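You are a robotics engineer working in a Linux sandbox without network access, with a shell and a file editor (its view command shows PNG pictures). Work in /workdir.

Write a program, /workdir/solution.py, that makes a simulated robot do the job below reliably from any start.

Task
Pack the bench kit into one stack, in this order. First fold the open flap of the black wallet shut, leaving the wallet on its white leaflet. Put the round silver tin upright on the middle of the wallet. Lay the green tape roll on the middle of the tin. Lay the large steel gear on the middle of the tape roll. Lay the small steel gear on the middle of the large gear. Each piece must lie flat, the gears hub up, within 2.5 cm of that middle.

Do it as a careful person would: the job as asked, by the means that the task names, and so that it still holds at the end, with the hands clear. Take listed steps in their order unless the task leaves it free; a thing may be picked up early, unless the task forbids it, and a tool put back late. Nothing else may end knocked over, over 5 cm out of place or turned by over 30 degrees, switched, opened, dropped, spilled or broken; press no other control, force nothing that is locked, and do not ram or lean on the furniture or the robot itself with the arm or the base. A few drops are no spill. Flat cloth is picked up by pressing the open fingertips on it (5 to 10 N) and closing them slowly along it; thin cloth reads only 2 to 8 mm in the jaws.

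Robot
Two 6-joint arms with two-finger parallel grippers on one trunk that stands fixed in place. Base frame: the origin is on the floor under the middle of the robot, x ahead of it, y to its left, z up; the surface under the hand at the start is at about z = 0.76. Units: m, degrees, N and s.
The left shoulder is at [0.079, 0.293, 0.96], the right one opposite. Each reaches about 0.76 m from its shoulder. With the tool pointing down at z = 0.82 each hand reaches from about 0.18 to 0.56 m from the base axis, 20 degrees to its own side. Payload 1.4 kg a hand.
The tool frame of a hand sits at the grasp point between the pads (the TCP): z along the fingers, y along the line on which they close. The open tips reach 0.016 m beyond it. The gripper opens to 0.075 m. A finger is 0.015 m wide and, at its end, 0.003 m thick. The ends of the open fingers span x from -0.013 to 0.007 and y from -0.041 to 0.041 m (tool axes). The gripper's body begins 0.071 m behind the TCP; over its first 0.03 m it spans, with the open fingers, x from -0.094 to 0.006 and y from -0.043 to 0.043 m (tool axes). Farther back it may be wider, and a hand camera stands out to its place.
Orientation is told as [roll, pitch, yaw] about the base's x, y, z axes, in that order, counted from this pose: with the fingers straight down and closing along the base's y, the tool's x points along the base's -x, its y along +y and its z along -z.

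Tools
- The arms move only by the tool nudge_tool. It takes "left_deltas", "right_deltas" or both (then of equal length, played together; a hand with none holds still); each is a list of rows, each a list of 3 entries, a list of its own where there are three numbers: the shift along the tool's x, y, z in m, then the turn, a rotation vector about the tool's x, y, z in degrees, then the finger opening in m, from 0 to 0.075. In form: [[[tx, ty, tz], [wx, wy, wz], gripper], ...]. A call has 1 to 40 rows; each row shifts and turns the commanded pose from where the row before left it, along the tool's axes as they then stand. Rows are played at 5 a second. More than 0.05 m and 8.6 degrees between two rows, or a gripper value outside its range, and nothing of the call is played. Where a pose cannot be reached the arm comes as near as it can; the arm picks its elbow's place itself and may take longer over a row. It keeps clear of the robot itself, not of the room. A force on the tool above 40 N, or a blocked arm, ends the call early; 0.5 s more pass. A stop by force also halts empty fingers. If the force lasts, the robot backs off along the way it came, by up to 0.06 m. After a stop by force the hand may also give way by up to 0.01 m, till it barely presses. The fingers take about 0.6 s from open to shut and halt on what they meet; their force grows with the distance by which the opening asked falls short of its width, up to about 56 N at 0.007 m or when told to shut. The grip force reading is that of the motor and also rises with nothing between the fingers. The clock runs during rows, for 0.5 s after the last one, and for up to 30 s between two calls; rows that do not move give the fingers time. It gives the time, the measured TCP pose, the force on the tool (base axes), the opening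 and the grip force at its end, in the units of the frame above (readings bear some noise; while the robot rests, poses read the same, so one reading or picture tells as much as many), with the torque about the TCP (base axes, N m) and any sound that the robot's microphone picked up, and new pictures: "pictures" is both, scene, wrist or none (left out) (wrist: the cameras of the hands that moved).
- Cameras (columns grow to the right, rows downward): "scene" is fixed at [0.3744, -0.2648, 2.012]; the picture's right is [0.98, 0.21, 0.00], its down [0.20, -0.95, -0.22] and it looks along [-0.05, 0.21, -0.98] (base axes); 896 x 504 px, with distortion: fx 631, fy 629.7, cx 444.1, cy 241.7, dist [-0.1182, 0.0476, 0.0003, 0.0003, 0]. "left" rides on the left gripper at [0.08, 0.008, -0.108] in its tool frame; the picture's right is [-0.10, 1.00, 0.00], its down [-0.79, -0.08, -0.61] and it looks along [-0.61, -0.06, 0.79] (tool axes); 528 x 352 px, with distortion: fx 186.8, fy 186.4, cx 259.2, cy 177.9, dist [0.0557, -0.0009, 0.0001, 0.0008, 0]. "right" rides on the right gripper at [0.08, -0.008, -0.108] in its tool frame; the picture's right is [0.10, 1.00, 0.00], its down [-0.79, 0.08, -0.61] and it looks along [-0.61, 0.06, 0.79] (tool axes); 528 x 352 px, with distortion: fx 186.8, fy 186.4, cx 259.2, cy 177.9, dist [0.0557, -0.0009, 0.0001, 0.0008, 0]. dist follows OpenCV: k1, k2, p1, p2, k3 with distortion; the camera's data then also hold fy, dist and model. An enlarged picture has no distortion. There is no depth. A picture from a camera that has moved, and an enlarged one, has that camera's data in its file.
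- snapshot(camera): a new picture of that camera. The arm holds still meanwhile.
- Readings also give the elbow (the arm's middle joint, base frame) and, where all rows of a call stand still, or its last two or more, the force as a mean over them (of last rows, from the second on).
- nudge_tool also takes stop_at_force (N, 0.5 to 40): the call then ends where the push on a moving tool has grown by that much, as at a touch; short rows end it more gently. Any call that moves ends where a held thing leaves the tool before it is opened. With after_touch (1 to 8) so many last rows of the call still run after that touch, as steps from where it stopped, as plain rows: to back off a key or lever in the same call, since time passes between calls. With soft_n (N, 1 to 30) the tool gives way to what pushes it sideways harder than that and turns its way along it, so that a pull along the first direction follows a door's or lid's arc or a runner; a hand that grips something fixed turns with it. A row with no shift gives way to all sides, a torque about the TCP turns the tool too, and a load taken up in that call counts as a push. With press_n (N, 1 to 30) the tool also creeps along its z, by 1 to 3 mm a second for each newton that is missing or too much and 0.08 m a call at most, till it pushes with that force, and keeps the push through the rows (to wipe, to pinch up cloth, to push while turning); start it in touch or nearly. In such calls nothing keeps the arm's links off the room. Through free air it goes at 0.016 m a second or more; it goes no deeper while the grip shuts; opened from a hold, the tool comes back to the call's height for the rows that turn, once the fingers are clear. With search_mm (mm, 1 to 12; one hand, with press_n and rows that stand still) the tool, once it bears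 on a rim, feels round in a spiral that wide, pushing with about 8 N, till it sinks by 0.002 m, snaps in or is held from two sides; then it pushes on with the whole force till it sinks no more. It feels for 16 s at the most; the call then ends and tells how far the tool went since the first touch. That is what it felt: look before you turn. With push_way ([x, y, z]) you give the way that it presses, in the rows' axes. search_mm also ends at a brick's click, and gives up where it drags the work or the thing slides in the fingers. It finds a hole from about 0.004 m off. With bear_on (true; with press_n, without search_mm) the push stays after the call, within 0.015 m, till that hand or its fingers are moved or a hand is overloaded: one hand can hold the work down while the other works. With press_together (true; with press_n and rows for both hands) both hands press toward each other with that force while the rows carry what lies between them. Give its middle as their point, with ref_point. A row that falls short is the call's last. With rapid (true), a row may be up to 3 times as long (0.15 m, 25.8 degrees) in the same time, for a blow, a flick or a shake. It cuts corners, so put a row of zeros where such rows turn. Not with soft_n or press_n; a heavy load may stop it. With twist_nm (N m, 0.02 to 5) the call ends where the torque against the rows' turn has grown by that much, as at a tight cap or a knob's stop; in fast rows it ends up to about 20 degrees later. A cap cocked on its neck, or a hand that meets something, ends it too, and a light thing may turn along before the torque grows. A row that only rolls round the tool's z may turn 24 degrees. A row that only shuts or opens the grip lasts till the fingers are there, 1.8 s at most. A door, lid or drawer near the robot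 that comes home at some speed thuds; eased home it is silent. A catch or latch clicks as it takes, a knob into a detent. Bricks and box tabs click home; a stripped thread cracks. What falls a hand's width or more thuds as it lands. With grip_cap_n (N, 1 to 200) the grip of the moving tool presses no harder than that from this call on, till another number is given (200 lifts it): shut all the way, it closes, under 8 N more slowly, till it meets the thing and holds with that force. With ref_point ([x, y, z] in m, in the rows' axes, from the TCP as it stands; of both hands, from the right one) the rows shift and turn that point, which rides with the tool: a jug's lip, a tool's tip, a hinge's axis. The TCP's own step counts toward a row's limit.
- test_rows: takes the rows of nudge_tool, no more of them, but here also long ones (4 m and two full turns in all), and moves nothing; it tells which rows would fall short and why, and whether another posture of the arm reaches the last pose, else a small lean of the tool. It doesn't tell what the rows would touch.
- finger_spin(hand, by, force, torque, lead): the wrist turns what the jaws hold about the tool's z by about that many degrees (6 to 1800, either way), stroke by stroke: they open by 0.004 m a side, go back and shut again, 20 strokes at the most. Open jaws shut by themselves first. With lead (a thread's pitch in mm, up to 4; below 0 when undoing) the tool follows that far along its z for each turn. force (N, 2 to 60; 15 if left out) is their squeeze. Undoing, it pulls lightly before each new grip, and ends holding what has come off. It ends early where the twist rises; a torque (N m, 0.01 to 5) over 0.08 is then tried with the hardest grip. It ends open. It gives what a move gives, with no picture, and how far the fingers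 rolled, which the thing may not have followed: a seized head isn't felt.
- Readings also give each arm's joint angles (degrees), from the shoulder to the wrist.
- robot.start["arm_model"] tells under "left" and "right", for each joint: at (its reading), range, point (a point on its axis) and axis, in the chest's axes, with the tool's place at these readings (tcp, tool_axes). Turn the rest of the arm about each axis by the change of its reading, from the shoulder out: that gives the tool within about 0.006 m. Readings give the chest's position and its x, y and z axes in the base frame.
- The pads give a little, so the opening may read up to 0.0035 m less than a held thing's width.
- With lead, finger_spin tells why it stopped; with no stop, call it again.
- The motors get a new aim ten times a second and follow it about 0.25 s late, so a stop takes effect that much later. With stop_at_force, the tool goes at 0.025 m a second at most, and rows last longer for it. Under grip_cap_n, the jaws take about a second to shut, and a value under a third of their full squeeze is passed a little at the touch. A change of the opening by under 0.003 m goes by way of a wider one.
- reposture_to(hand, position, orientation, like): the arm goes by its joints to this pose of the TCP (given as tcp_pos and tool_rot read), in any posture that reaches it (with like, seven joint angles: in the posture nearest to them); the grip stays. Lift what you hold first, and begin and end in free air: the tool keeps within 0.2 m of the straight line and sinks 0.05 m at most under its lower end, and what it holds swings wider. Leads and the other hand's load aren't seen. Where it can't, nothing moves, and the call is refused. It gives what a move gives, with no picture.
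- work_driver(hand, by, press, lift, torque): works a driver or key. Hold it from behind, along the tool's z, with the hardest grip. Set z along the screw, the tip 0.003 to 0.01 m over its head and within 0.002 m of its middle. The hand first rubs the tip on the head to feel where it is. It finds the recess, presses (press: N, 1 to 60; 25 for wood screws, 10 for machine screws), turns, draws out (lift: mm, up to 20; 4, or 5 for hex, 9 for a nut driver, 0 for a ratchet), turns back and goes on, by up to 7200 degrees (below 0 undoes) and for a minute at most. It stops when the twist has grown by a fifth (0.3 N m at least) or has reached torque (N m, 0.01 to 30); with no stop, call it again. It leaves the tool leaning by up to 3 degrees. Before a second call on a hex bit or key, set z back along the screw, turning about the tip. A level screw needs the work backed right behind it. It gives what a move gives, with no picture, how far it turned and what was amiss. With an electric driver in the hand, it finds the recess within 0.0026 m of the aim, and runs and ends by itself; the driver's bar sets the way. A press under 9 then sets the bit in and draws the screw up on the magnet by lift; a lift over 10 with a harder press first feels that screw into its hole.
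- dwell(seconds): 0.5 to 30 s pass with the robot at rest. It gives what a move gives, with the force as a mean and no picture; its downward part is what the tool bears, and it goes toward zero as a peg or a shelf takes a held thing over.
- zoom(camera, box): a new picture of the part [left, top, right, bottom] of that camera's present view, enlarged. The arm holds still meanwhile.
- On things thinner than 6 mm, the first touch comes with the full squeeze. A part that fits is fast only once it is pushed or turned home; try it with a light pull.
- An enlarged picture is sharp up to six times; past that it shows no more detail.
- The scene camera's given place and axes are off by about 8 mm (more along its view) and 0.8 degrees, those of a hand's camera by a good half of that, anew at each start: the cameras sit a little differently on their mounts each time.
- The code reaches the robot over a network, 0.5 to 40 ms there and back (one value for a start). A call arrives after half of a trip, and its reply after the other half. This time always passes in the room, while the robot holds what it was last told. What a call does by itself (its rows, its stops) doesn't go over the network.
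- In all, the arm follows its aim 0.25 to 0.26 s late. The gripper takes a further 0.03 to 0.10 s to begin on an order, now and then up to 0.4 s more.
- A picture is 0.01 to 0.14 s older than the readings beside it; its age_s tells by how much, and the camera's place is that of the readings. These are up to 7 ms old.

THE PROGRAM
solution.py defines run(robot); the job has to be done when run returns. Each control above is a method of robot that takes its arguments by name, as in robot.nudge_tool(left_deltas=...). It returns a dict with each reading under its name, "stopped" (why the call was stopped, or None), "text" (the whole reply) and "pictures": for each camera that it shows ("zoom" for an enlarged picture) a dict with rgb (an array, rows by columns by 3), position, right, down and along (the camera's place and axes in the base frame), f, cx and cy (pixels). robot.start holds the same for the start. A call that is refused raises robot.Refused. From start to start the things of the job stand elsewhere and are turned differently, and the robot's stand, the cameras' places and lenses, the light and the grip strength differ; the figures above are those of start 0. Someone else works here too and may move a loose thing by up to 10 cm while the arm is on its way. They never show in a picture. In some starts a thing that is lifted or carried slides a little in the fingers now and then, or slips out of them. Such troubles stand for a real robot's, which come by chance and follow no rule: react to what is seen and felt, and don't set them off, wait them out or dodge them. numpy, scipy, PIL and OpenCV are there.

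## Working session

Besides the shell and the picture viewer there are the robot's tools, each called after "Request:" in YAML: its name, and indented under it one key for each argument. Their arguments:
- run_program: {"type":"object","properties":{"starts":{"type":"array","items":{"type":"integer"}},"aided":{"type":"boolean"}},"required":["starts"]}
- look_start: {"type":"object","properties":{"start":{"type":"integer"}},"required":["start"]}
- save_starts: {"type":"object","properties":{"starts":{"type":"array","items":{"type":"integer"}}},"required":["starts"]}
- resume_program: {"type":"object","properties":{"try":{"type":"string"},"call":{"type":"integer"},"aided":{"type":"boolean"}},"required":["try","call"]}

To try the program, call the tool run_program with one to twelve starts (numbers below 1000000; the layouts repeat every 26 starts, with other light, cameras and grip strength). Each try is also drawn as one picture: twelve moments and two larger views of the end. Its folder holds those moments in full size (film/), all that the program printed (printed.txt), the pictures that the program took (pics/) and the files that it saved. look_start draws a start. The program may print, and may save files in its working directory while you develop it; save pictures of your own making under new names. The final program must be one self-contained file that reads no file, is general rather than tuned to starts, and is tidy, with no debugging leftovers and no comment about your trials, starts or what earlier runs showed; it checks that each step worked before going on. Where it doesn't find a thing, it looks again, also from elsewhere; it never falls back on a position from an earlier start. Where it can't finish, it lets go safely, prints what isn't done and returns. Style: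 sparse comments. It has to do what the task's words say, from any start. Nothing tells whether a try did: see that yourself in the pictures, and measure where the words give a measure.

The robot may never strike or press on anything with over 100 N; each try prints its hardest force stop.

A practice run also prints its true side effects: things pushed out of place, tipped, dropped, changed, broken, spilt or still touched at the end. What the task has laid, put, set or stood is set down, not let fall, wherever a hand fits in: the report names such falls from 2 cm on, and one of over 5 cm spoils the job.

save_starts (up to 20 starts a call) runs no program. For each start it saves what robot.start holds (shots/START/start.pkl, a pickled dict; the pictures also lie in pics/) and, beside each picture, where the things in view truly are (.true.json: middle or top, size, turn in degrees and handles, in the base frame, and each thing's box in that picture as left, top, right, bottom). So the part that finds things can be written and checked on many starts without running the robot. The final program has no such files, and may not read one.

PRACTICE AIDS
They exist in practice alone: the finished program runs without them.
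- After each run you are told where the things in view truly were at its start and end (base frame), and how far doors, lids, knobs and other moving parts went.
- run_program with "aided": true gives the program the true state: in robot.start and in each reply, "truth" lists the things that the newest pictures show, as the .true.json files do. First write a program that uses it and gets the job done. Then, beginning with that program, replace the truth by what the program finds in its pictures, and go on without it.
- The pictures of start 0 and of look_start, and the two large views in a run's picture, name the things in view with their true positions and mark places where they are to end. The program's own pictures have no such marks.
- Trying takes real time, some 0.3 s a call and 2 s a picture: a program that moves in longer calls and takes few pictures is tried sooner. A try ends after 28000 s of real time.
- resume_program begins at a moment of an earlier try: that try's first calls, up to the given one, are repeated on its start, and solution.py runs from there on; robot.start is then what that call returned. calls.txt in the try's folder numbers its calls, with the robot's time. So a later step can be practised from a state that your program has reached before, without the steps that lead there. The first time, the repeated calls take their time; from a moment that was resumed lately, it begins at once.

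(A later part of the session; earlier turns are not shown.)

Request:
run_program:
  starts: [0,2,3,8]

```text
start 0: the program ran to its end; ended at 315 s after 199 calls; force stops 0; side effects: none; picture: runs/032_start0/film.png
truly, at the start (base frame, m): wallet flap middle [0.555, 0.08, 0.791], turned to 149.8 degrees (shut 0.0, open 175.0); grease tin middle [0.43, 0.15, 0.773], turned -90.0 degrees; wallet middle [0.545, -0.023, 0.767], turned 85.0 degrees; insulating tape middle [0.321, -0.056, 0.769], turned 116.0 degrees; grease tin lid middle [0.43, 0.15, 0.784], turned -90.0 degrees; large spur gear middle [0.478, -0.168, 0.768], turned -59.0 degrees; small spur gear middle [0.28, 0.112, 0.768], turned -52.0 degrees; tester power key middle [0.564, -0.25, 0.814], slid to -0.0 (shut 0.0, open 0.002); tester run key middle [0.564, -0.281, 0.814], slid to -0.0 (shut 0.0, open 0.002); motor lead middle [0.567, 0.206, 0.766]; five-way motor plug middle [0.562, 0.234, 0.764], turned -13.0 degrees; tester speed dial middle [0.595, -0.26, 0.821], turned to 0.0 degrees (shut 0.0, open 120.0); pinion middle [0.593, 0.171, 0.79], turned to -0.0 degrees (shut 0.0, open 360.0); tester ohm key middle [0.564, -0.312, 0.814], slid to -0.0 (shut 0.0, open 0.002); parts leaflet middle [0.529, -0.025, 0.762], its own corners [[0.593, -0.113, 0.76], [0.596, -0.102, 0.761], [0.443, -0.077, 0.763], [0.439, -0.087, 0.76]], 52% lying open; hollow-ended pulley middle [0.588, 0.249, 0.79], turned to 0.0 degrees (shut 0.0, open 360.0)
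truly, at the end (base frame, m): wallet flap middle [0.555, -0.025, 0.775], turned to -0.0 degrees (shut 0.0, open 175.0); grease tin middle [0.546, -0.035, 0.792], turned -115.0 degrees; wallet middle [0.555, -0.025, 0.765], turned 91.0 degrees; insulating tape middle [0.548, -0.035, 0.817], turned 103.0 degrees; grease tin lid middle [0.546, -0.035, 0.803], turned -115.0 degrees; large spur gear middle [0.546, -0.038, 0.834], turned -47.0 degrees; small spur gear middle [0.544, -0.039, 0.85], turned -115.0 degrees; measuring jug middle [0.39, -0.53, 0.858], turned -90.0 degrees
truly, parts that move: wallet flap turns from 0 (shut) to 175 (open) degrees: 149.8 at the start, -0 to 150.2 on the way, -0 at the end; tester power key slides from 0 (shut) to 2 (open) mm: -0 at the start, -0 to -0 on the way, -0 at the end; tester run key slides from 0 (shut) to 2 (open) mm: -0 at the start, -0 to -0 on the way, -0 at the end; tester speed dial turns from 0 (shut) to 120 (open) degrees: 0 at the start, 0 to 0 on the way, 0 at the end; pinion turns from 0 (shut) to 360 (open) degrees: -0 at the start, -0 to -0 on the way, -0 at the end; tester ohm key slides from 0 (shut) to 2 (open) mm: -0 at the start, -0 to -0 on the way, -0 at the end; hollow-ended pulley turns from 0 (shut) to 360 (open) degrees: 0 at the start, 0 to 0 on the way, 0 at the end; tester direction knob turns from 0 (shut) to 60 (open) degrees: 0 at the start, 0 to 0 on the way, 0 at the end

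start 2: the program ran to its end; ended at 467 s after 315 calls; force stops 0; side effects: none; picture: runs/032_start2/film.png
truly, at the start (base frame, m): wallet flap middle [0.564, -0.1, 0.792], turned to 149.2 degrees (shut 0.0, open 175.0); grease tin middle [0.43, 0.15, 0.773], turned -90.0 degrees; wallet middle [0.51, -0.012, 0.767], turned -59.0 degrees; insulating tape middle [0.321, -0.054, 0.769], turned -143.0 degrees; grease tin lid middle [0.43, 0.15, 0.784], turned -90.0 degrees; large spur gear middle [0.392, -0.149, 0.768], turned 180.0 degrees; small spur gear middle [0.328, 0.146, 0.768], turned -103.0 degrees; measuring jug middle [0.39, -0.53, 0.858], turned -90.0 degrees; parts leaflet middle [0.521, -0.002, 0.762], its own corners [[0.417, 0.031, 0.76], [0.422, 0.021, 0.761], [0.559, 0.093, 0.763], [0.556, 0.103, 0.76]], 52% lying open; ultrasonic bath timer knob middle [0.545, -0.524, 0.792], turned to 0.0 degrees (shut 0.0, open 270.0); motor lead middle [0.567, 0.206, 0.766]; pinion middle [0.593, 0.171, 0.79], turned to -0.0 degrees (shut 0.0, open 360.0); five-way motor plug middle [0.562, 0.234, 0.764], turned -13.0 degrees; brass-pinion round stepper motor middle [0.592, 0.173, 0.771], turned -146.0 degrees; hollow-ended pulley middle [0.588, 0.249, 0.79], turned to 0.0 degrees (shut 0.0, open 360.0); ferrite-lead round stepper motor middle [0.59, 0.249, 0.77], turned -91.0 degrees
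truly, at the end (base frame, m): wallet flap middle [0.5, -0.014, 0.775], turned to -0.0 degrees (shut 0.0, open 175.0); grease tin middle [0.497, -0.011, 0.792], turned -42.0 degrees; wallet middle [0.5, -0.014, 0.765], turned -58.0 degrees; insulating tape middle [0.501, -0.01, 0.817], turned -158.0 degrees; grease tin lid middle [0.497, -0.011, 0.803], turned -42.0 degrees; large spur gear middle [0.507, -0.011, 0.834], turned -163.0 degrees; small spur gear middle [0.508, -0.009, 0.85], turned -107.0 degrees; measuring jug middle [0.39, -0.53, 0.858], turned -90.0 degrees
truly, parts that move: wallet flap turns from 0 (shut) to 175 (open) degrees: 149.2 at the start, -0 to 149.2 on the way, -0 at the end; ultrasonic bath timer knob turns from 0 (shut) to 270 (open) degrees: 0 at the start, 0 to 0 on the way, 0 at the end; pinion turns from 0 (shut) to 360 (open) degrees: -0 at the start, -0 to -0 on the way, -0 at the end; hollow-ended pulley turns from 0 (shut) to 360 (open) degrees: 0 at the start, 0 to 0 on the way, 0 at the end; tester ohm key slides from 0 (shut) to 2 (open) mm: -0 at the start, -0 to -0 on the way, -0 at the end; tester run key slides from 0 (shut) to 2 (open) mm: -0 at the start, -0 to -0 on the way, -0 at the end; tester direction knob turns from 0 (shut) to 60 (open) degrees: 0 at the start, 0 to 0 on the way, 0 at the end; tester power key slides from 0 (shut) to 2 (open) mm: -0 at the start, -0 to -0 on the way, -0 at the end

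start 3: the program ran to its end; ended at 395 s after 271 calls; force stops 0; side effects: none; picture: runs/032_start3/film.png
truly, at the start (base frame, m): wallet flap middle [0.626, -0.137, 0.792], turned to 149.6 degrees (shut 0.0, open 175.0); grease tin middle [0.48, 0.15, 0.773], turned -90.0 degrees; wallet middle [0.605, -0.036, 0.767], turned -78.0 degrees; insulating tape middle [0.401, -0.175, 0.769], turned -116.0 degrees; grease tin lid middle [0.48, 0.15, 0.784], turned -90.0 degrees; large spur gear middle [0.538, -0.272, 0.768], turned -172.0 degrees; small spur gear middle [0.455, 0.016, 0.768], turned -171.0 degrees; motor lead middle [0.617, 0.206, 0.766]; pinion middle [0.643, 0.171, 0.79], turned to -0.0 degrees (shut 0.0, open 360.0); five-way motor plug middle [0.612, 0.234, 0.764], turned -13.0 degrees; brass-pinion round stepper motor middle [0.642, 0.172, 0.771], turned -146.0 degrees; parts leaflet middle [0.619, -0.03, 0.762], its own corners [[0.532, 0.036, 0.76], [0.533, 0.024, 0.761], [0.686, 0.046, 0.763], [0.687, 0.056, 0.76]], 52% lying open; hollow-ended pulley middle [0.638, 0.249, 0.79], turned to 0.0 degrees (shut 0.0, open 360.0); tester power key middle [0.614, -0.25, 0.814], slid to -0.0 (shut 0.0, open 0.002); tester run key middle [0.614, -0.281, 0.814], slid to -0.0 (shut 0.0, open 0.002); ferrite-lead round stepper motor middle [0.64, 0.249, 0.77], turned -91.0 degrees
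truly, at the end (base frame, m): wallet flap middle [0.61, -0.016, 0.775], turned to -0.0 degrees (shut 0.0, open 175.0); grease tin middle [0.612, -0.014, 0.792], turned -94.0 degrees; insulating tape middle [0.609, -0.016, 0.817], turned -102.0 degrees; grease tin lid middle [0.612, -0.014, 0.803], turned -94.0 degrees; large spur gear middle [0.533, -0.268, 0.768], turned -165.0 degrees; small spur gear middle [0.455, 0.016, 0.768], turned -171.0 degrees; tester power key middle [0.614, -0.25, 0.814], slid to -0.0 (shut 0.0, open 0.002); tester run key middle [0.614, -0.281, 0.814], slid to -0.0 (shut 0.0, open 0.002); tester ohm key middle [0.614, -0.312, 0.814], slid to -0.0 (shut 0.0, open 0.002); tester speed dial middle [0.645, -0.26, 0.821], turned to 0.0 degrees (shut 0.0, open 120.0); tester direction knob middle [0.645, -0.308, 0.821], turned to 0.0 degrees (shut 0.0, open 60.0); stepper tester middle [0.65, -0.23, 0.786], turned -90.0 degrees; parts leaflet middle [0.625, -0.03, 0.763], its own corners [[0.546, 0.032, 0.76], [0.545, 0.038, 0.76], [0.7, 0.043, 0.765], [0.702, 0.038, 0.76]], 44% lying open; measuring jug middle [0.44, -0.53, 0.858], turned -90.0 degrees; ultrasonic bath timer knob middle [0.595, -0.524, 0.792], turned to 0.0 degrees (shut 0.0, open 270.0); ultrasonic bath middle [0.692, -0.49, 0.85], turned -90.0 degrees
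truly, parts that move: wallet flap turns from 0 (shut) to 175 (open) degrees: 149.6 at the start, -0 to 150.5 on the way, -0 at the end; pinion turns from 0 (shut) to 360 (open) degrees: -0 at the start, -0 to -0 on the way, -0 at the end; hollow-ended pulley turns from 0 (shut) to 360 (open) degrees: 0 at the start, 0 to 0 on the way, 0 at the end; tester power key slides from 0 (shut) to 2 (open) mm: -0 at the start, -0 to -0 on the way, -0 at the end; tester run key slides from 0 (shut) to 2 (open) mm: -0 at the start, -0 to -0 on the way, -0 at the end; pinion turns from 0 (shut) to 360 (open) degrees: -0 at the start, -0 to -0 on the way, -0 at the end; pinion turns from 0 (shut) to 360 (open) degrees: -0 at the start, -0 to -0 on the way, -0 at the end; tester speed dial turns from 0 (shut) to 120 (open) degrees: 0 at the start, 0 to 0 on the way, 0 at the end

start 8: the program ran to its end; ended at 305 s after 189 calls; force stops 0; side effects: none; picture: runs/032_start8/film.png
truly, at the start (base frame, m): wallet flap middle [0.493, -0.191, 0.792], turned to 148.6 degrees (shut 0.0, open 175.0); grease tin middle [0.43, 0.15, 0.773], turned -90.0 degrees; wallet middle [0.478, -0.089, 0.768], turned -81.0 degrees; insulating tape middle [0.362, -0.217, 0.769], turned -112.0 degrees; grease tin lid middle [0.43, 0.15, 0.784], turned -90.0 degrees; large spur gear middle [0.366, -0.126, 0.768], turned 54.0 degrees; small spur gear middle [0.351, 0.078, 0.768], turned -46.0 degrees; tester power key middle [0.564, -0.25, 0.814], slid to -0.0 (shut 0.0, open 0.002); tester run key middle [0.564, -0.281, 0.814], slid to -0.0 (shut 0.0, open 0.002); tester ohm key middle [0.564, -0.312, 0.814], slid to -0.0 (shut 0.0, open 0.002); measuring jug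 middle [0.39, -0.53, 0.858], turned -90.0 degrees; tester speed dial middle [0.595, -0.26, 0.821], turned to 0.0 degrees (shut 0.0, open 120.0); parts leaflet middle [0.493, -0.084, 0.762], its own corners [[0.411, -0.013, 0.76], [0.41, -0.025, 0.764], [0.564, -0.012, 0.762], [0.567, -0.002, 0.76]], 52% lying open; tester direction knob middle [0.595, -0.308, 0.821], turned to 0.0 degrees (shut 0.0, open 60.0); stepper tester middle [0.6, -0.23, 0.786], turned -90.0 degrees; pinion middle [0.593, 0.171, 0.79], turned to -0.0 degrees (shut 0.0, open 360.0)
truly, at the end (base frame, m): wallet flap middle [0.476, -0.079, 0.775], turned to -0.0 degrees (shut 0.0, open 175.0); grease tin middle [0.475, -0.069, 0.792], turned -113.0 degrees; wallet middle [0.476, -0.079, 0.765], turned -81.0 degrees; insulating tape middle [0.474, -0.069, 0.817], turned -97.0 degrees; grease tin lid middle [0.475, -0.069, 0.803], turned -113.0 degrees; large spur gear middle [0.474, -0.069, 0.834], turned 54.0 degrees; small spur gear middle [0.473, -0.069, 0.85], turned -68.0 degrees; measuring jug middle [0.39, -0.53, 0.858], turned -90.0 degrees; ultrasonic bath timer knob middle [0.545, -0.524, 0.792], turned to 0.0 degrees (shut 0.0, open 270.0); rubber stamp middle [0.57, 0.68, 0.794], turned -90.0 degrees
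truly, parts that move: wallet flap turns from 0 (shut) to 175 (open) degrees: 148.6 at the start, -0 to 151.9 on the way, -0 at the end; tester power key slides from 0 (shut) to 2 (open) mm: -0 at the start, -0 to -0 on the way, -0 at the end; tester run key slides from 0 (shut) to 2 (open) mm: -0 at the start, -0 to -0 on the way, -0 at the end; tester ohm key slides from 0 (shut) to 2 (open) mm: -0 at the start, -0 to -0 on the way, -0 at the end; tester speed dial turns from 0 (shut) to 120 (open) degrees: 0 at the start, 0 to 0 on the way, 0 at the end; tester direction knob turns from 0 (shut) to 60 (open) degrees: 0 at the start, 0 to 0 on the way, 0 at the end; pinion turns from 0 (shut) to 360 (open) degrees: -0 at the start, -0 to -0 on the way, -0 at the end; hollow-ended pulley turns from 0 (shut) to 360 (open) degrees: 0 at the start, 0 to 0 on the way, 0 at the end
```

```bash
cd /workdir; for s in 0 2 3 8; do echo == $s; grep -E "FAILED|PLAN|TEXT|STOP|blocked|squared|stall|dragged|poor|Error" runs/032_start$s/log.txt | cut -c1-220; done; grep -n "PLAN large" -A28 runs/032_start3/log.txt | cut -c1-180 | head -100
```

```text
== 0
      squared False [-0.05  0.09  0.15 -0.14 -0.08  0.04]
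      squared False [-0.28  0.02 -0.06 -0.05 -0.22 -0.07]
      stall 17.9(-2.3) 7.5(-0.5) 0.4(0.4) -3.2(1.4) -3.8(4.4) -4.0(3.8) -3.9(4.1) [1.7 4.5]
         TEXT heard: thud
      stall 8.6(0.6) 5.8(5.8) 5.6(3.8) [ 2.5 -3.6]
dragged [-8.   9.3  0. ] -6.9
PLAN silver tin right 0.0 33 33
PLAN green tape roll right 0.0 27 27
PLAN large gear right 0.0 27 27
   blocked right -45.0 27
PLAN small gear right 30.0 27 27
== 2
      squared False [-0.14  0.73 -0.68  0.05 -0.28  0.04]
      squared False [-0.12  0.52 -0.74  0.03 -0.23  0.18]
      stall 15.6(-2.5) 2.6(-5.4) 0.2(2.6) -0.3(4.5) -1.1(3.2) [ 4.6 -2.5]
         TEXT heard: thud
      stall 6.2(-1.8) 1.5(1.5) 0.1(3.6) -0.1(3.8) -0.3(3.8) [2.4 2.4]
dragged [2.7 1.8 0. ] -1.6
PLAN silver tin right 0.0 27 27
PLAN silver tin left 30.0 24 24
PLAN silver tin left -60.0 27 27
PLAN silver tin right -45.0 27 27
PLAN green tape roll right 0.0 24 24
PLAN large gear left 0.0 24 24
PLAN small gear left 0.0 24 24
== 3
      squared False [-0.45 -0.47  0.11  0.07 -0.14 -0.14]
      squared False [ 0.04  0.6  -0.33  0.23 -0.08  0.31]
      stall 16.0(0.6) 11.5(3.5) 4.7(-2.8) 2.7(3.0) 3.2(5.5) 2.8(3.6) [ 3.2 -1.1]
         TEXT heard: thud
      stall 8.2(0.2) 7.8(7.8) 7.2(3.4) [4.8 2.8]
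dragged [-4.7 -8.7  0. ] 5.5
PLAN silver tin left -30.0 42 42
         TEXT stopped in row 4 (left hand): the held thing left the tool; the commanded pose is now the measured one
STOP time: 181.3
      stall 22.8(4.7) 21.9(13.9) [13.8 -4.3]
FAILED the left arm did not get through (stopped in row 4 (left hand): the held thing left the tool; the commanded pose is now the measured one)
      squared False [-0.11  0.19 -0.15 -0.03 -0.44 -0.1 ]
PLAN silver tin left 0.0 42 42
PLAN green tape roll right 0.0 39 39
PLAN large gear right 0.0 39 39
FAILED out of the right arm's reach
PLAN large gear right -30.0 39 39
FAILED the large gear could not be lined up with the stack
    if FAILS[0]>=LIMIT[0]: raise KeyError('too many failures')
KeyError: 'too many failures'
== 8
      squared False [-0.33  0.01  0.11 -0.01 -0.19 -0.48]
      squared False [-0.07 -0.84  0.68 -0.24  0.21  0.02]
      stall 17.9(-0.8) 7.5(-0.5) 2.3(2.3) 2.0(4.7) 1.2(3.2) [ 1.5 -2.9]
         TEXT heard: thud
      stall 9.0(1.0) 3.6(3.6) 2.8(3.2) 2.2(3.4) [ 2.4 -0.1]
dragged [  2.8 -12.6   0. ] 0.307
PLAN silver tin right 0.0 24 24
PLAN green tape roll right 0.0 24 24
PLAN large gear right 0.0 24 24
PLAN small gear right 0.0 24 24
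   poor 0.595
217:PLAN large gear right 0.0 39 39
218-         move [-3.9  1.5  0.7] [4.  1.6 2.6]  lag [ 0.36  1.81 -1.68  0.44] lead [ 0.2   0.73  0.34 -0.2 ] room 62
219-see large gear 0.732 off [0.5 9.2 7.2] lean [ 0.2 -2.2]
220-         move [-4.4  1.3 -1.2] [4.  1.3 3. ]  lag [ 0.32  1.45 -1.69  0.66] lead [ 0.2   0.76  0.34 -0.2 ] room 61
221-         nudge [-5.5  0.5 -3.3] [4.  1.1 4. ]  lag [-0.16  1.57 -2.26  0.72] lead [-0.2   1.21 -0.37  0.2 ] room 62
222-see large gear 0.806 off [-0.777 -0.477  0.663] lean [ 0.5 -2.3]
223-         nudge [-3.2  0.3 -1.6] [4. 1. 4.]  lag [-0.16  1.65 -2.44  0.86] lead [-0.28  1.47 -0.89  0.2 ] room 63
224-         nudge [-1.5  0.5 -1.1] [4.  0.9 4. ]  lag [-0.24  1.5  -2.17  0.15] lead [-0.27  1.54 -1.06 -0.41] room 63
225-         nudge [-1.  -0.4  0.3] [4.  0.9 4. ] c lag [-0.22  1.65 -2.31  0.04] lead [-0.33  1.43 -0.81 -1.13] room 63
226-      lower 6.9(-1.1) 0.3(0.3) [-1.  -0.4]
227-at grip [-0.976 -0.392  0.294] [-3.1  0.1  1.4]
228-gripped 51.0
229-         move [-9.2  0.6 -2.4] [4.  0.7 4. ]  lag [ 0.19  0.09 -1.94  0.04] lead [ 0.2  -0.76  0.34  0.2 ] room 62
230-         move [-11.5   1.  -10. ] [4.  0.4 4. ]  lag [-0.42  2.52 -5.23  1.29] lead [ 0.2   1.01 -0.34  0.2 ] room 24
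231-see large gear 0.71 off [-1.1  0.3 -1.5] lean [ 0.59  -0.024]
232-see green tape roll 0.889 off [-4.1 14.5  4.4] lean [ 1.9 -1.9]
233-place 0 miss [ 21.8  18.8 -35.2] tip [ 1.3 -1.9]
234-         move [-9.8 -0.8 -8.1] [4.  0.6 4. ]  lag [-0.33  2.89 -5.03  1.37] lead [ 0.2   1.05  0.34 -0.2 ] room 18
235-see large gear 0.82 off [-0.678 -0.199  0.267] lean [ 0.883 -0.159]
236-see green tape roll 0.929 off [-0.7  1.4  0.5] lean [ 1.7 -1.9]
237-place 1 miss [10.4  2.7 -8.5] tip [ 0.8 -1.8]
238-         move [-10.  -3.  -8.] [4.  1.5 4. ]  lag [-0.49  3.8  -7.52  2.97] lead [-0.2   1.05 -0.34  0.2 ] room 17
239-see large gear 0.794 off [-0.059 -0.165 -0.099] lean [ 2.4 -2.8]
240-see green tape roll 0.872 off [ 0.9 -3.9  0.3] lean [ 1.9 -2. ]
241-place 2 miss [11.5 -0.6 -8.4] tip [-0.478  0.784]
242-         move [-12.1  -0.5 -12.2] [4.  1.7 4. ]  lag [ -0.76   4.78 -10.33   4.39] lead [-0.2   1.06 -0.34  0.2 ] room 10
243-see large gear 0.807 off [ 0.556  0.289 -0.125] lean [ 1.2 -0.7]
244-see green tape roll 0.9 off [ 1.9 -0.1 -0.1] lean [ 1.9 -2.1]
245-place 3 miss [14.   0.4 -4.6] tip [ 0.7 -1.3]
--
268:PLAN large gear right -30.0 39 39
269-         move [-4.4  0.4 -1.4] [4.  1.3 3.4]  lag [ 0.23  1.74 -2.14  1.05] lead [ 0.2   0.76  0.34 -0.2 ] room 66
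270-see large gear 0.729 off [ 1.6 11.2  6.2] lean [ 0.9 -2.6]
271-         move [-5.1  1.4 -0.3] [4.  0.9 3.5]  lag [-0.32  1.65 -1.98  0.8 ] lead [-0.2   0.78  0.34 -0.2 ] room 66
272-         nudge [-4.4 -1.4 -4.1] [4.  1.3 4. ]  lag [-0.25  1.46 -2.32  0.97] lead [-0.36  1.43 -0.57  0.2 ] room 67
273-see large gear 0.729 off [-0.8 -1.3  1. ] lean [ 1.  -2.7]
274-         nudge [-2.  -0.6 -0.9] [4.  1.5 4. ]  lag [-0.22  1.54 -2.52  1.31] lead [-0.34  1.29 -0.85  0.2 ] room 67
275-         nudge [-2.8  0.4 -1.1] [4.  1.4 4. ]  lag [-0.02  1.48 -2.35  0.18] lead [-0.04  1.35 -1.04 -0.2 ] room 67
276-         nudge [0.3 0.  0.9] [4.  1.4 4. ] c lag [-0.14  1.51 -2.14 -0.11] lead [-0.2   1.34 -0.9  -1.15] room 67
277-      lower 6.9(-1.1) 0.9(0.9) [0.3 0. ]
278-at grip [0.303 0.037 0.897] [-4.7  0.4  2.9]
279-gripped 50.7
280-         move [-8.9  0.9 -4.6] [4.  1.1 4. ]  lag [ 0.16 -0.17 -2.38  0.86] lead [ 0.2  -0.78  0.27  0.2 ] room 66
281-         move [ -9.4  -1.  -10.9] [4.  1.4 4. ]  lag [-0.2   2.87 -6.29  2.49] lead [ 0.2   1.01 -0.34  0.2 ] room 23
282-see large gear 0.702 off [-1.5  0.1 -1.2] lean [1.7 0.6]
283-see green tape roll 0.888 off [-4.2 14.8  4.6] lean [ 2.  -1.9]
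284-place 0 miss [ 21.2  22.  -34. ] tip [ 0.3 -2.5]
285-         move [-10.7  -2.5 -14.5] [4.  2.1 4. ]  lag [-0.1   2.44 -5.26  1.25] lead [ 0.2   1.05  0.34 -0.2 ] room 17
286-see large gear 0.82 off [-1.2 -0.5  0.1] lean [0.429 0.779]
287-see green tape roll 0.883 off [0.018 0.821 0.404] lean [ 1.6 -2.4]
288-place 1 miss [12.6  4.3 -2.2] tip [ 1.2 -3.2]
289-         move [-10.4  -2.4 -11.4] [4.  2.9 4. ]  lag [-0.39  3.   -6.43  1.96] lead [-0.2   1.05 -0.34  0.2 ] room 18
290-see large gear 0.809 off [0.25  0.072 0.267] lean [ 0.606 -0.271]
291-see green tape roll 0.898 off [ 0.9 -2.5  0.2] lean [ 1.6 -2.2]
292-place 2 miss [11.9  0.1 -5.5] tip [ 1.  -1.9]
293-         move [-11.1   1.2 -10.8] [4.  2.5 4. ]  lag [-0.7   2.86 -6.07  1.78] lead [-0.2   1.05 -0.34  0.2 ] room 18
294-see large gear 0.805 off [-0.001 -0.359 -0.328] lean [ 0.665 -0.075]
295-see green tape roll 0.864 off [ 0.213 -0.66  -0.381] lean [ 1.5 -2.1]
296-place 3 miss [12.1 -1.2 -6.1] tip [ 0.9 -2.1]
```

```bash
cd /workdir && sed -n 1,216p runs/032_start3/log.txt | grep -v "^see\|^   poor\|stacked\|   on \|^found" | cut -c1-150 | awk 'NR<=62 || NR>=128'
```

```text
      squared False [-0.45 -0.47  0.11  0.07 -0.14 -0.14]
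      squared False [ 0.04  0.6  -0.33  0.23 -0.08  0.31]
fingers left 0.996 [0.3 1.7 7.1]
fingers right 0.994 [ 5.1 -5.1 -2.4]
scene wallet 0.85 [ 0.62  -0.089  0.772] yaw -78.2 angle 157.7
         move [ -2.   -0.3 -10.1] [0.6 0.1 1.2]  lag [ 0.13 -0.7  -0.13 -0.17] lead [ 0.2   0.16  0.34 -0.2 ] room 17
wallet right 0.787 off [2.2 8.9 8. ] angle 150.4 skew [-3.1  0.9  0.8]
{'side': 'right', 'turned': 20, 'tilt': 69, 'spin': 90, 'across': 0.022, 'slant': np.float64(0.44), 'gap': 41, 'room': 14, 'low': 30, 'risk': 28.9} (-
         move [-2.9 -1.3 -3.3] [0.9 0.4 1. ]  lag [-0.05  0.99 -0.15 -0.18] lead [ 0.2   1.01  0.34 -0.2 ] room 13
wallet left 0.761 off [-3.4 -0.9 -0. ] angle 150.4 skew [ 0.3 -1.8  1.8]
         move [-2.1  0.  -4.6] [1.5 0.4 2.2]  lag [ 0.07  0.99 -1.2   0.18] lead [ 0.2   1.08 -0.34 -0.2 ] room 11
         nudge [1.9 0.8 0.6] [0.9 0.1 2. ]  lag [-0.17  1.17 -0.22 -0.23] lead [-0.2   1.08  0.34 -0.84] room 11
         nudge [ 2.2 -1.3  3.5] [0.3 0.5 0.9]  lag [ 0.13  0.11  1.01 -0.75] lead [ 0.2   0.15  0.76 -0.96] room 12
         nudge [ 3.1 -0.5  3. ] [0.3 0.5 0.9] c lag [-0.03  1.07 -0.07 -0.2 ] lead [-0.01  1.08 -0.34 -0.68] room 11
         nudge [ 3.2 -0.9  5.5] [0.3 0.5 0.9] c lag [ 0.2  -1.07  1.08 -0.42] lead [ 0.2  -1.08  0.34 -0.39] room 13
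      stall 16.0(0.6) 11.5(3.5) 4.7(-2.8) 2.7(3.0) 3.2(5.5) 2.8(3.6) [ 3.2 -1.1]
pinned [ 2.9 -1.3  2.2] [-4.5  1.2  1. ]
viewpoint 4.26 [-41.  18. 110.] [0. 0. 0.]
         move [-1.6  0.1 -1.2] [1.1 0.1 1.6]  lag [ 0.15  0.69 -0.28  0.27] lead [ 0.2   0.65  0.34 -0.2 ] room 19
wallet right 0.738 off [2.3 1.5 4.9] angle 149.5 skew [-1.7  3.2  0.5]
         move [-1.3 -1.  -0.2] [1.5 0.4 1.6]  lag [-0.09  0.87 -0.86 -0.25] lead [-0.2   0.71 -0.34 -0.2 ] room 15
         nudge [ 0.3 -0.2  0.2] [1.5 0.4 1.6] c lag [ 0.28  1.05 -0.7  -0.85] lead [ 0.2   1.05 -0.5  -0.78] room 15
      lower 0.2(0.2) [ 0.3 -0.2]
         move [-0.6 -0.3  0.5] [1.5 0.4 1.6] c lag [ 0.31  0.97 -0.76 -0.46] lead [ 0.2   0.72 -0.34 -0.2 ] room 16
         move [ 0.2 -0.9  3.8] [1.5 0.4 1.6] c lag [ 0.45  1.09 -0.81  0.15] lead [ 0.2   0.74 -0.34 -0.2 ] room 16
         move [-0.3 -0.2  1.4] [1.5 0.4 1.6] c lag [ 0.29  0.73 -0.86  0.92] lead [ 0.2   0.75 -0.34  0.2 ] room 16
         move [-0.5 -0.4  1.6] [1.5 0.4 1.6] c lag [ 0.31  0.72 -0.95  1.15] lead [ 0.2   0.76 -0.34  0.2 ] room 16
under [-0.5 -0.4  1.6] [-3.7 -1.2  2.6]
         move [ 0.8 -0.7 -0.6] [1.5 0.4 1.6] c lag [ 0.43 -1.04 -0.39  0.29] lead [ 0.2  -0.76 -0.34  0.2 ] room 17
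         move [ 1.1 -0.2  1.1] [1.5 0.4 1.6] c lag [ 0.4  -0.74  0.33 -0.05] lead [ 0.2  -0.76  0.34  0.2 ] room 17
         move [ 1.  -1.8 -1.9] [1.5 0.4 1.6] c lag [ 0.56 -1.    0.39 -0.31] lead [ 0.2  -0.76  0.34  0.2 ] room 17
         move [ 0.5 -1.9 -2.2] [1.5 0.4 1.6] c lag [ 0.44 -0.79  0.27 -0.66] lead [ 0.2  -0.76  0.34  0.2 ] room 17
         move [ 0.5 -2.7 -0.5] [1.5 0.4 1.6] c lag [ 0.39 -0.54  0.03 -0.75] lead [ 0.2  -0.76  0.34 -0.2 ] room 18
         move [ 0.7 -3.4 -1.1] [1.5 0.4 1.6] c lag [ 0.6  -0.68  0.12 -0.78] lead [ 0.2  -0.76  0.34 -0.2 ] room 18
         move [ 0.6 -2.7 -1.4] [1.5 0.4 1.6] c lag [ 0.49 -0.67  0.14 -0.89] lead [ 0.2  -0.76  0.34 -0.2 ] room 19
         move [ 0.3 -1.8  0.7] [1.5 0.4 1.6] c lag [ 0.41 -0.45  0.01 -0.65] lead [ 0.2  -0.76  0.34 -0.2 ] room 19
         move [ 0.8 -1.7  0.7] [1.5 0.4 1.6] c lag [ 0.4  -0.54 -0.52 -0.7 ] lead [ 0.2  -0.76 -0.34 -0.2 ] room 20
         move [ 1.1 -1.4 -0.8] [1.5 0.4 1.6] c lag [ 0.29  0.31 -0.46 -0.6 ] lead [ 0.2   0.31 -0.34 -0.2 ] room 20
         move [ 1.3 -2.4 -1.8] [1.5 0.4 1.6] c lag [ 0.41  0.67 -0.46 -0.63] lead [ 0.2   0.77 -0.34 -0.2 ] room 21
         move [ 0.8 -1.8 -1.7] [1.5 0.4 1.6] c lag [ 0.43  0.68 -0.54 -0.48] lead [ 0.2   0.77 -0.34 -0.2 ] room 21
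         move [ 1.1 -2.1  0.2] [1.5 0.4 1.6] c lag [ 0.36  1.03 -0.47 -0.96] lead [ 0.2   0.77 -0.34 -0.2 ] room 22
         move [2.2 0.7 1.8] [0.3 0.5 0.9] c lag [-0.18 -1.33  1.11 -0.14] lead [-0.2  -1.02  0.34  0.2 ] room 26
         move [ 0.9 -0.8  1.1] [1.5 0.4 1.6] c lag [ 0.3   1.1  -0.43 -0.98] lead [ 0.2   0.78 -0.34 -0.2 ] room 22
         move [ 1.2 -1.2  0.9] [1.5 0.4 1.6] c lag [ 0.33  1.15 -0.33 -1.32] lead [ 0.2   0.78 -0.34 -0.2 ] room 23
         move [ 0.3 -0.3  0.5] [1.5 0.4 1.6] c lag [ 0.19  1.21 -0.44 -1.36] lead [ 0.2   0.78 -0.34 -0.2 ] room 23
         move [-0.1 -0.2  0.4] [1.5 0.4 1.6] c lag [ 0.16  1.18 -0.57 -1.09] lead [ 0.2   0.79 -0.34 -0.2 ] room 23
         move [ 0.2 -0.8 -0.1] [1.5 0.4 1.6] c lag [ 0.29  0.92 -0.67 -0.44] lead [ 0.2   0.79 -0.34 -0.2 ] room 24
         move [ 2.  -1.4  4.3] [1.5 0.4 1.6] c lag [-0.01 -0.45  0.17  0.44] lead [-0.2  -0.78  0.34  0.2 ] room 23
scene wallet 0.973 [ 0.62  -0.084  0.771] yaw -80.7 angle 36.9
         move [-1.   0.   2.4] [1.8 0.4 0.9]  lag [ 0.15 -0.1  -0.93  0.34] lead [ 0.2  -0.93  0.34 -0.2 ] room 29
wallet right 0.979 off [ 3.  11.6 10.1] angle 28.2 skew [1.2 2.7 2. ]
         move [ 0.7  1.5 -0.4] [ 1.5 -0.1  1. ]  lag [ 0.15  1.02  0.12 -0.04] lead [ 0.2   1.03  0.34 -0.2 ] room 26
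         move [-0.2  1.8  0.5] [ 1.5 -0.1  1. ] c lag [ 0.05  1.03  0.33 -0.36] lead [ 0.2   1.03  0.34 -0.2 ] room 29
         move [-0.8 -1.3 -3.4] [ 1.5 -0.1  1. ] c lag [ 0.28  0.71  0.38 -0.77] lead [ 0.2   1.03  0.34 -0.2 ] room 29
         move [ 0.8 -0.9  1.4] [ 1.5 -0.1  1. ] c lag [ 0.27  1.15 -0.06 -0.15] lead [ 0.2   0.87  0.34 -0.2 ] room 29
         move [-0.5 -0.8 -1.1] [ 1.5 -0.1  1. ] c lag [ 0.21  1.    0.19 -0.58] lead [ 0.2   1.04  0.34 -0.2 ] room 29
         move [-0.2 -0.8 -2. ] [ 1.5 -0.1  1. ] c lag [ 0.22  0.76  0.5  -0.75] lead [ 0.2   1.04  0.34 -0.2 ] room 29
         move [ 1.2 -0.3  1.3] [ 1.5 -0.1  1. ] c lag [ 0.23  1.14  0.25 -0.26] lead [ 0.2   1.04  0.34 -0.2 ] room 29
         TEXT heard: thud
         nudge [ 1.1 -0.3  0.2] [1.2 0.  1. ]  lag [ 0.29  1.29  0.28 -0.04] lead [ 0.32  1.04  1.07 -0.78] room 29
         nudge [4.  2.  7.8] [1.2 0.  1. ] c lag [0.32 1.72 0.65 0.36] lead [ 0.35  1.06  0.95 -0.48] room 30
      stall 8.2(0.2) 7.8(7.8) 7.2(3.4) [4.8 2.8]
         move [-4.1  1.7 -5.2] [ 1.3 -1.1  1.6]  lag [-0.12 -1.17 -0.35 -0.77] lead [-0.2  -0.72 -0.34  0.2 ] room 56
         move [-4.8  0.9 -9.7] [ 2.5 -1.4  2.8]  lag [ 0.09  0.53 -1.09 -0.35] lead [ 0.2   1.03 -0.34  0.2 ] room 27
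wallet left 0.998 off [ 4.  -3.2 -2.2] angle 0.0 skew [ 1.3  2.1 -0.7]
place 0 miss [ 24.7 -14.  -47.7] tip [-0.5 -1.8]
         move [-4.5  1.3 -7.7] [ 3.7 -1.8  4. ]  lag [ 0.09  0.44  0.28 -1.69] lead [ 0.2   1.08  0.34 -0.2 ] room 16
wallet left 0.961 off [ 0.399 -0.184  0.635] angle 0.0 skew [ 0.1  2.3 -0.4]
place 1 miss [ 5.6 -2.3 -6.4] tip [-0.8 -3.3]
         nudge [3.3 0.1 2.3] [ 2.7 -1.8  3.3]  lag [-0.08  0.96 -0.28 -0.13] lead [-0.2   1.1  -0.34  0.2 ] room 10
wallet left 0.96 off [ 2.9  1.5 -2.7] angle 0.0 skew [-1.4  2.  -0.3]
place 2 miss [-0.1  1.2 -5.6] tip [ 0.7 -3.4]
         nudge [-0.2 -0.3  4.7] [ 2.8 -1.7  2.1]  lag [-0.22  0.33 -0.91 -0.68] lead [-0.2  -1.1   1.49 -1.35] room 8
wallet left 0.968 off [ 1.   0.4 -0.6] angle 0.0 skew [-1.4  3.  -0.9]
place 3 miss [ 0.6  0.3 -7.4] tip [ 0.5 -4.7]
         nudge [ 6.  -2.6  2.1] [ 1.6 -1.   1.5]  lag [-0.13  1.61 -0.07  0.8 ] lead [-0.23  1.1   1.49 -1.35] room 7
wallet left 0.991 off [-0.9  4.8  2.3] angle 0.0 skew [-1.   1.9 -4.5]
place 4 miss [-11.    9.2  -1.6] tip [ 1.8 -1.2]
         move [-2.   1.8 -7.8] [ 2.2 -1.5  2.7]  lag [ 0.33 -2.09  0.98 -1.45] lead [ 0.2  -1.08  0.34 -0.2 ] room 14
wallet left 0.992 off [0.3 0.  2.9] angle 0.0 skew [-0.4  1.7 -8.1]
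place 5 miss [-0.2 -2.6 -7.2] tip [-1.2 -1.5]
         nudge [ 2.8 -3.  -0.5] [ 1.3 -0.6  2.8]  lag [ 0.18  0.46  0.13 -1.09] lead [ 0.31  1.09 -0.34 -1.35] room 12
wallet left 0.976 off [-0.2  0.5 -1.4] angle 0.0 skew [-0.4  1.4 -8.1]
place 6 miss [-3.4  3.4 -3. ] tip [-1.4 -0.9]
         move [-0.5 -0.2  3. ] [ 1.3 -0.6  2.8] c lag [ 0.18 -0.62 -0.35 -0.03] lead [ 0.2  -1.03  0.34 -0.2 ] room 34
         move [ 2.1 -1.6  6.7] [ 0.7 -0.1  1.6]  lag [ 0.15 -0.55  0.16  0.54] lead [ 0.2  -0.99  0.34  0.2 ] room 43
scene wallet 0.999 [ 0.625 -0.072  0.771] yaw -76.1 angle 0.0
PLAN green tape roll right 0.0 39 39
         move [-7.8 -2.2 -2.4] [2.9 1.1 0.1]  lag [ 0.26  1.99 -1.28 -0.77] lead [ 0.2   0.5   0.34 -0.2 ] room 34
         move [-6.6 -1.9 -0.8] [4.  1.6 0.3]  lag [ 0.21  1.95 -1.24 -0.85] lead [ 0.2   0.53  0.34 -0.2 ] room 33
         nudge [-6.8 -2.9 -6.2] [4.  2.5 1.5]  lag [ 0.03  1.61 -2.04  0.04] lead [-0.2   1.25 -0.34  0.2 ] room 33
         nudge [-1.6 -0.6 -1. ] [4.  2.7 1.8]  lag [ 0.47  1.64 -2.22  0.78] lead [ 0.2   1.13 -0.83  0.2 ] room 34
         nudge [-8.5 -2.6 -5.5] [4.  3.5 3. ]  lag [ 0.39  1.48 -1.51 -0.41] lead [ 0.25  1.21  0.34 -0.2 ] room 34
         nudge [-4.3 -0.4 -2.7] [4.  3.5 3. ] c lag [ 0.24  1.39 -2.05  0.32] lead [-0.2   1.34 -0.34 -0.55] room 35
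      lower 2.5(-5.5) -2.7(-2.7) [-4.3 -0.4]
at grip [-4.3 -0.4 -2.7] [-3.2 -1.3  2.4]
gripped 59.6
         move [-6.4 -0.7 -1.3] [4.  3.7 3.4]  lag [ 0.41  0.41 -1.58  0.19] lead [ 0.2  -0.52  0.34  0.2 ] room 32
         move [-6.8  0.1 -5.4] [4.  3.7 4. ]  lag [ 0.03  3.48 -6.52  3.12] lead [ 0.2   1.02 -0.34  0.2 ] room 25
place 0 miss [ 12.1  18.3 -40.2] tip [ 1.4 -0.2]
         move [-5.7  2.  -1.9] [4.  3.1 4. ]  lag [-0.07  3.03 -4.4   1.69] lead [ 0.2   1.05  0.34 -0.2 ] room 21
place 1 miss [  4.3  -1.6 -11.2] tip [ 1.1 -1.3]
         nudge [-3.  0. -3.] [4.  3.1 4. ]  lag [-0.22  3.19 -5.2   1.84] lead [-0.2   1.44 -0.46 -0.66] room 21
place 2 miss [ 5.4 -2.6  1.3] tip [ 1.2 -2.3]
         move [-6.3  2.4 -0. ] [4.  2.4 4. ]  lag [-0.53  0.84 -3.69  1.04] lead [-0.2  -1.04  0.34 -0.2 ] room 25
place 3 miss [  7.   -3.9 -15.3] tip [ 0.127 -0.864]
         move [-6.3  1.9 -1.3] [4.  1.8 4. ]  lag [-0.62  2.91 -4.7   1.86] lead [-0.2   1.04 -0.34  0.2 ] room 24
place 4 miss [  5.9  -2.  -17.1] tip [ 0.304 -0.551]
         nudge [-1.8 -0.6 -2.6] [4. 2. 4.]  lag [-0.62  2.96 -5.23  1.88] lead [-0.59  1.69 -1.47 -0.2 ] room 24
         nudge [-0.4 -1.7 -2.5] [4.  2.5 4. ]  lag [-0.5   2.88 -5.09  1.92] lead [-0.6   1.71 -1.49 -0.2 ] room 23
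place 5 miss [2.3 2.3 0.2] tip [ 0.9 -1.4]
         move [-4.3  1.6  0.5] [4.  2.5 4. ] c lag [-0.03  0.95 -4.04  1.88] lead [ 0.2  -1.04  0.34 -0.2 ] room 25
         move [-2.4  1.3  4.1] [4.  2.1 2.8]  lag [-0.35  0.91 -3.09  1.8 ] lead [-0.2  -1.    0.34  0.2 ] room 32
scene wallet 1.0 [ 0.626 -0.072  0.771] yaw -76.6 angle 0.0
```

```bash
cd /workdir && sed -n 60,142p runs/032_start3/log.txt | cut -c1-170 | grep -v "^left_\|^right_\|^chest"
```

```text
         nudge [ 1.1 -0.3  0.2] [1.2 0.  1. ]  lag [ 0.29  1.29  0.28 -0.04] lead [ 0.32  1.04  1.07 -0.78] room 29
         nudge [4.  2.  7.8] [1.2 0.  1. ] c lag [0.32 1.72 0.65 0.36] lead [ 0.35  1.06  0.95 -0.48] room 30
      stall 8.2(0.2) 7.8(7.8) 7.2(3.4) [4.8 2.8]
pressed [4.8 2.8 7.2] [-3.4 -2.4  3.5]
         move [ 0.7 -0.9  5.4] [ 1.   0.3 -0.2]  lag [ 0.14 -0.02 -1.51  0.79] lead [ 0.1  -1.05 -0.34  0.2 ] room 21
scene wallet 0.963 [ 0.62  -0.081  0.771] yaw -83.8 angle 10.5
         move [-2.3 -0.3  1.4] [ 1.7  0.4 -0.6]  lag [ 0.16  0.86 -0.44 -0.33] lead [ 0.2   0.15  0.34 -0.2 ] room 27
wallet right 0.991 off [-0.1 12.2 11.8] angle 0.0 skew [-1.7  1.2  0.7]
dragged [-4.7 -8.7  0. ] 5.5
scene wallet 0.996 [ 0.62  -0.079  0.771] yaw -83.8 angle 0.0
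stacked? silver tin 0.343 [ -4.1 -36.3  -0. ]
found silver tin [0.483 0.149 0.763] 0.872
PLAN silver tin left -30.0 42 42
         move [-1.2  0.6 -0.7] [0.6 0.3 1.1]  lag [-0.28  0.7  -0.   -0.03] lead [-0.2   0.69  0.34 -0.2 ] room 58
see silver tin 0.902 off [ 2.3 -4.4 -3.7] lean [-0.785 -0.084]
         move [0.3 1.  0.5] [0.5 0.  1. ]  lag [-0.16  0.61  0.33 -0.3 ] lead [-0.2   0.67  0.34 -0.2 ] room 51
see silver tin 0.865 off [ 0.8 -1.4  1.2] lean [-1.  -0.5]
         nudge [ 0.8 -1.6  0.3] [0.3 0.5 0.9]  lag [ 0.05  0.4   0.09 -0.92] lead [ 0.2   0.71 -0.34 -0.58] room 52
         nudge [ 3.5 -0.7  2.1] [-0.7  0.7  0.3]  lag [-0.29 -0.54  0.48 -0.38] lead [-0.2  -0.42  0.34 -1.17] room 52
         nudge [-1.  -0.8 -0.8] [-0.4  1.   0.5]  lag [ 0.05  0.4  -0.05 -0.61] lead [ 0.2   0.7  -0.34 -0.37] room 54
         nudge [ 0.2  0.4 -0.1] [-0.5  0.9  0.5]  lag [-0.34  0.3  -0.43  0.72] lead [-0.2   0.43 -0.34  0.2 ] room 54
         nudge [-0.6 -0.3  0.7] [-0.3  1.   0.3]  lag [ 0.09  0.67 -0.42  0.43] lead [ 0.2   0.71 -0.58  0.64] room 56
         nudge [ 0.3 -1.3 -1.2] [-0.4  1.4  0.7]  lag [-0.05  0.35 -0.23  0.56] lead [ 0.23  0.8  -0.54  0.37] room 58
         nudge [-0.5  1.1 -0.5] [-0.3  1.   0.8]  lag [-0.28 -0.99  0.64  0.07] lead [-0.2  -0.73  0.34  0.43] room 58
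at grip [-0.5  1.1 -0.5] [ 2.6  0.1 -2.9]
gripped 70.3
         move [-3.8  1.  -3.8] [0.9 0.7 2. ]  lag [ 0.08 -1.16 -0.49 -0.15] lead [ 0.2  -0.73 -0.34  0.2 ] room 59
         TEXT stopped in row 4 (left hand): the held thing left the tool; the commanded pose is now the measured one
STOP time: 181.3
left joints allow a turn about the tool's z of: [90.0, -150.0]
stopped in row 4 (left hand): the held thing left the tool; the commanded pose is now the measured one
         move [ 1.1  1.7 -3.1] [0.6 0.2 2.9]  lag [ 0.28 -1.41 -0.57  0.87] lead [ 0.14 -0.72 -0.34  0.2 ] room 62
         move [-1.5  0.9 -1.9] [ 1.  -0.   3.5]  lag [ 0.22  0.18  0.19 -0.14] lead [ 0.2   0.73  0.34 -0.2 ] room 59
         nudge [ 2.4 -1.4  4.7] [0.3 0.4 2.3]  lag [0.14 0.96 0.04 0.54] lead [ 0.25  0.73  0.69 -0.98] room 59
         nudge [13.8 -4.3 13.9] [-0.9  1.6  1.1]  lag [-0.15  1.63  1.04  2.25] lead [-0.2   1.27  0.34 -0.2 ] room 57
      stall 22.8(4.7) 21.9(13.9) [13.8 -4.3]
         move [-0.6  1.8 -1.8] [-0.9  1.6  1.1] c lag [-0.31 -0.98  0.01  0.91] lead [-0.2  -0.69  0.34  0.2 ] room 60
FAILED the left arm did not get through (stopped in row 4 (left hand): the held thing left the tool; the commanded pose is now the measured one)
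         move [ 0.6  3.4 -0.8] [-0.9  1.6  1.1] c lag [ 0.02 -1.1  -0.14  0.26] lead [-0.2  -0.63 -0.34  0.2 ] room 59
      squared False [-0.11  0.19 -0.15 -0.03 -0.44 -0.1 ]
scene wallet 0.996 [ 0.62  -0.079  0.771] yaw -83.8 angle 0.0
stacked? silver tin 0.347 [ -4.2 -36.3  -0. ]
found silver tin [0.489 0.145 0.763] 0.876
PLAN silver tin left 0.0 42 42
         move [-0.5  1.6 -0.9] [ 0.2 -0.5  0.3]  lag [-0.02  0.71  0.11 -0.11] lead [-0.2   0.67  0.34 -0.2 ] room 53
see silver tin 0.906 off [ 3.4 -1.4 -4.5] lean [-0.039 -0.23 ]
         move [-0.6 -0.4 -0.3] [ 0.3 -0.3  0.4]  lag [ 0.14  0.6   0.57 -0.82] lead [ 0.2   0.65  0.34 -0.2 ] room 45
see silver tin 0.854 off [ 0.6 -2.8  1.7] lean [-0.472 -0.697]
         nudge [ 1.2 -0.3  0.5] [-0.  -0.3  0.2]  lag [ 0.3   0.61 -0.44 -0.01] lead [ 0.2   0.66 -0.34 -0.46] room 48
         nudge [ 0.9 -0.8  0.6] [-0.3 -0.   0. ]  lag [ 0.25 -0.15  0.63 -0.41] lead [ 0.26 -0.08  0.34 -0.2 ] room 47
         nudge [-0.3  2.  -0.5] [-0.2 -0.6  0.2]  lag [ 0.01  0.67 -0.34  0.02] lead [-0.2   0.68 -0.34  0.2 ] room 50
         nudge [-0.5 -0.2 -0.1] [-0.  -0.5  0.2]  lag [ 0.29  0.71 -0.47  0.32] lead [ 0.2   0.69 -0.34  0.2 ] room 50
         nudge [0.2 1.1 0.8] [-0.1 -0.9 -0. ]  lag [ 0.06  0.88 -0.5   0.18] lead [-0.2   0.72 -0.42  0.25] room 53
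         nudge [ 0.8 -1.1 -0.1] [-0.3 -0.6  0. ]  lag [ 0.2   0.69 -0.19 -0.3 ] lead [ 0.2   0.84 -0.44 -0.2 ] room 53
         nudge [-0.7  0.7 -0.8] [-0.1 -0.8  0.2]  lag [ 0.    0.7  -0.67  0.65] lead [-0.2   0.72 -0.34  0.2 ] room 55
         nudge [-0.9 -0.4 -0.6] [ 0.1 -0.6  0.4]  lag [ 0.21  0.54 -0.65  0.47] lead [ 0.2   0.6  -0.63  0.58] room 55
at grip [-0.864 -0.434 -0.605] [-3.1  0.8  0.9]
gripped 70.4
         move [-4.1  1.7 -5.2] [ 1.3 -1.1  1.6]  lag [-0.12 -1.17 -0.35 -0.77] lead [-0.2  -0.72 -0.34  0.2 ] room 56
         move [-4.8  0.9 -9.7] [ 2.5 -1.4  2.8]  lag [ 0.09  0.53 -1.09 -0.35] lead [ 0.2   1.03 -0.34  0.2 ] room 27
see silver tin 0.783 off [ 0.3 -0.3  1.8] lean [-0.739 -0.374]
wallet left 0.998 off [ 4.  -3.2 -2.2] angle 0.0 skew [ 1.3  2.1 -0.7]
place 0 miss [ 24.7 -14.  -47.7] tip [-0.5 -1.8]
         move [-4.5  1.3 -7.7] [ 3.7 -1.8  4. ]  lag [ 0.09  0.44  0.28 -1.69] lead [ 0.2   1.08  0.34 -0.2 ] room 16
see silver tin 0.894 off [ 0.3  0.1 -1. ] lean [0.7 1.1]
```

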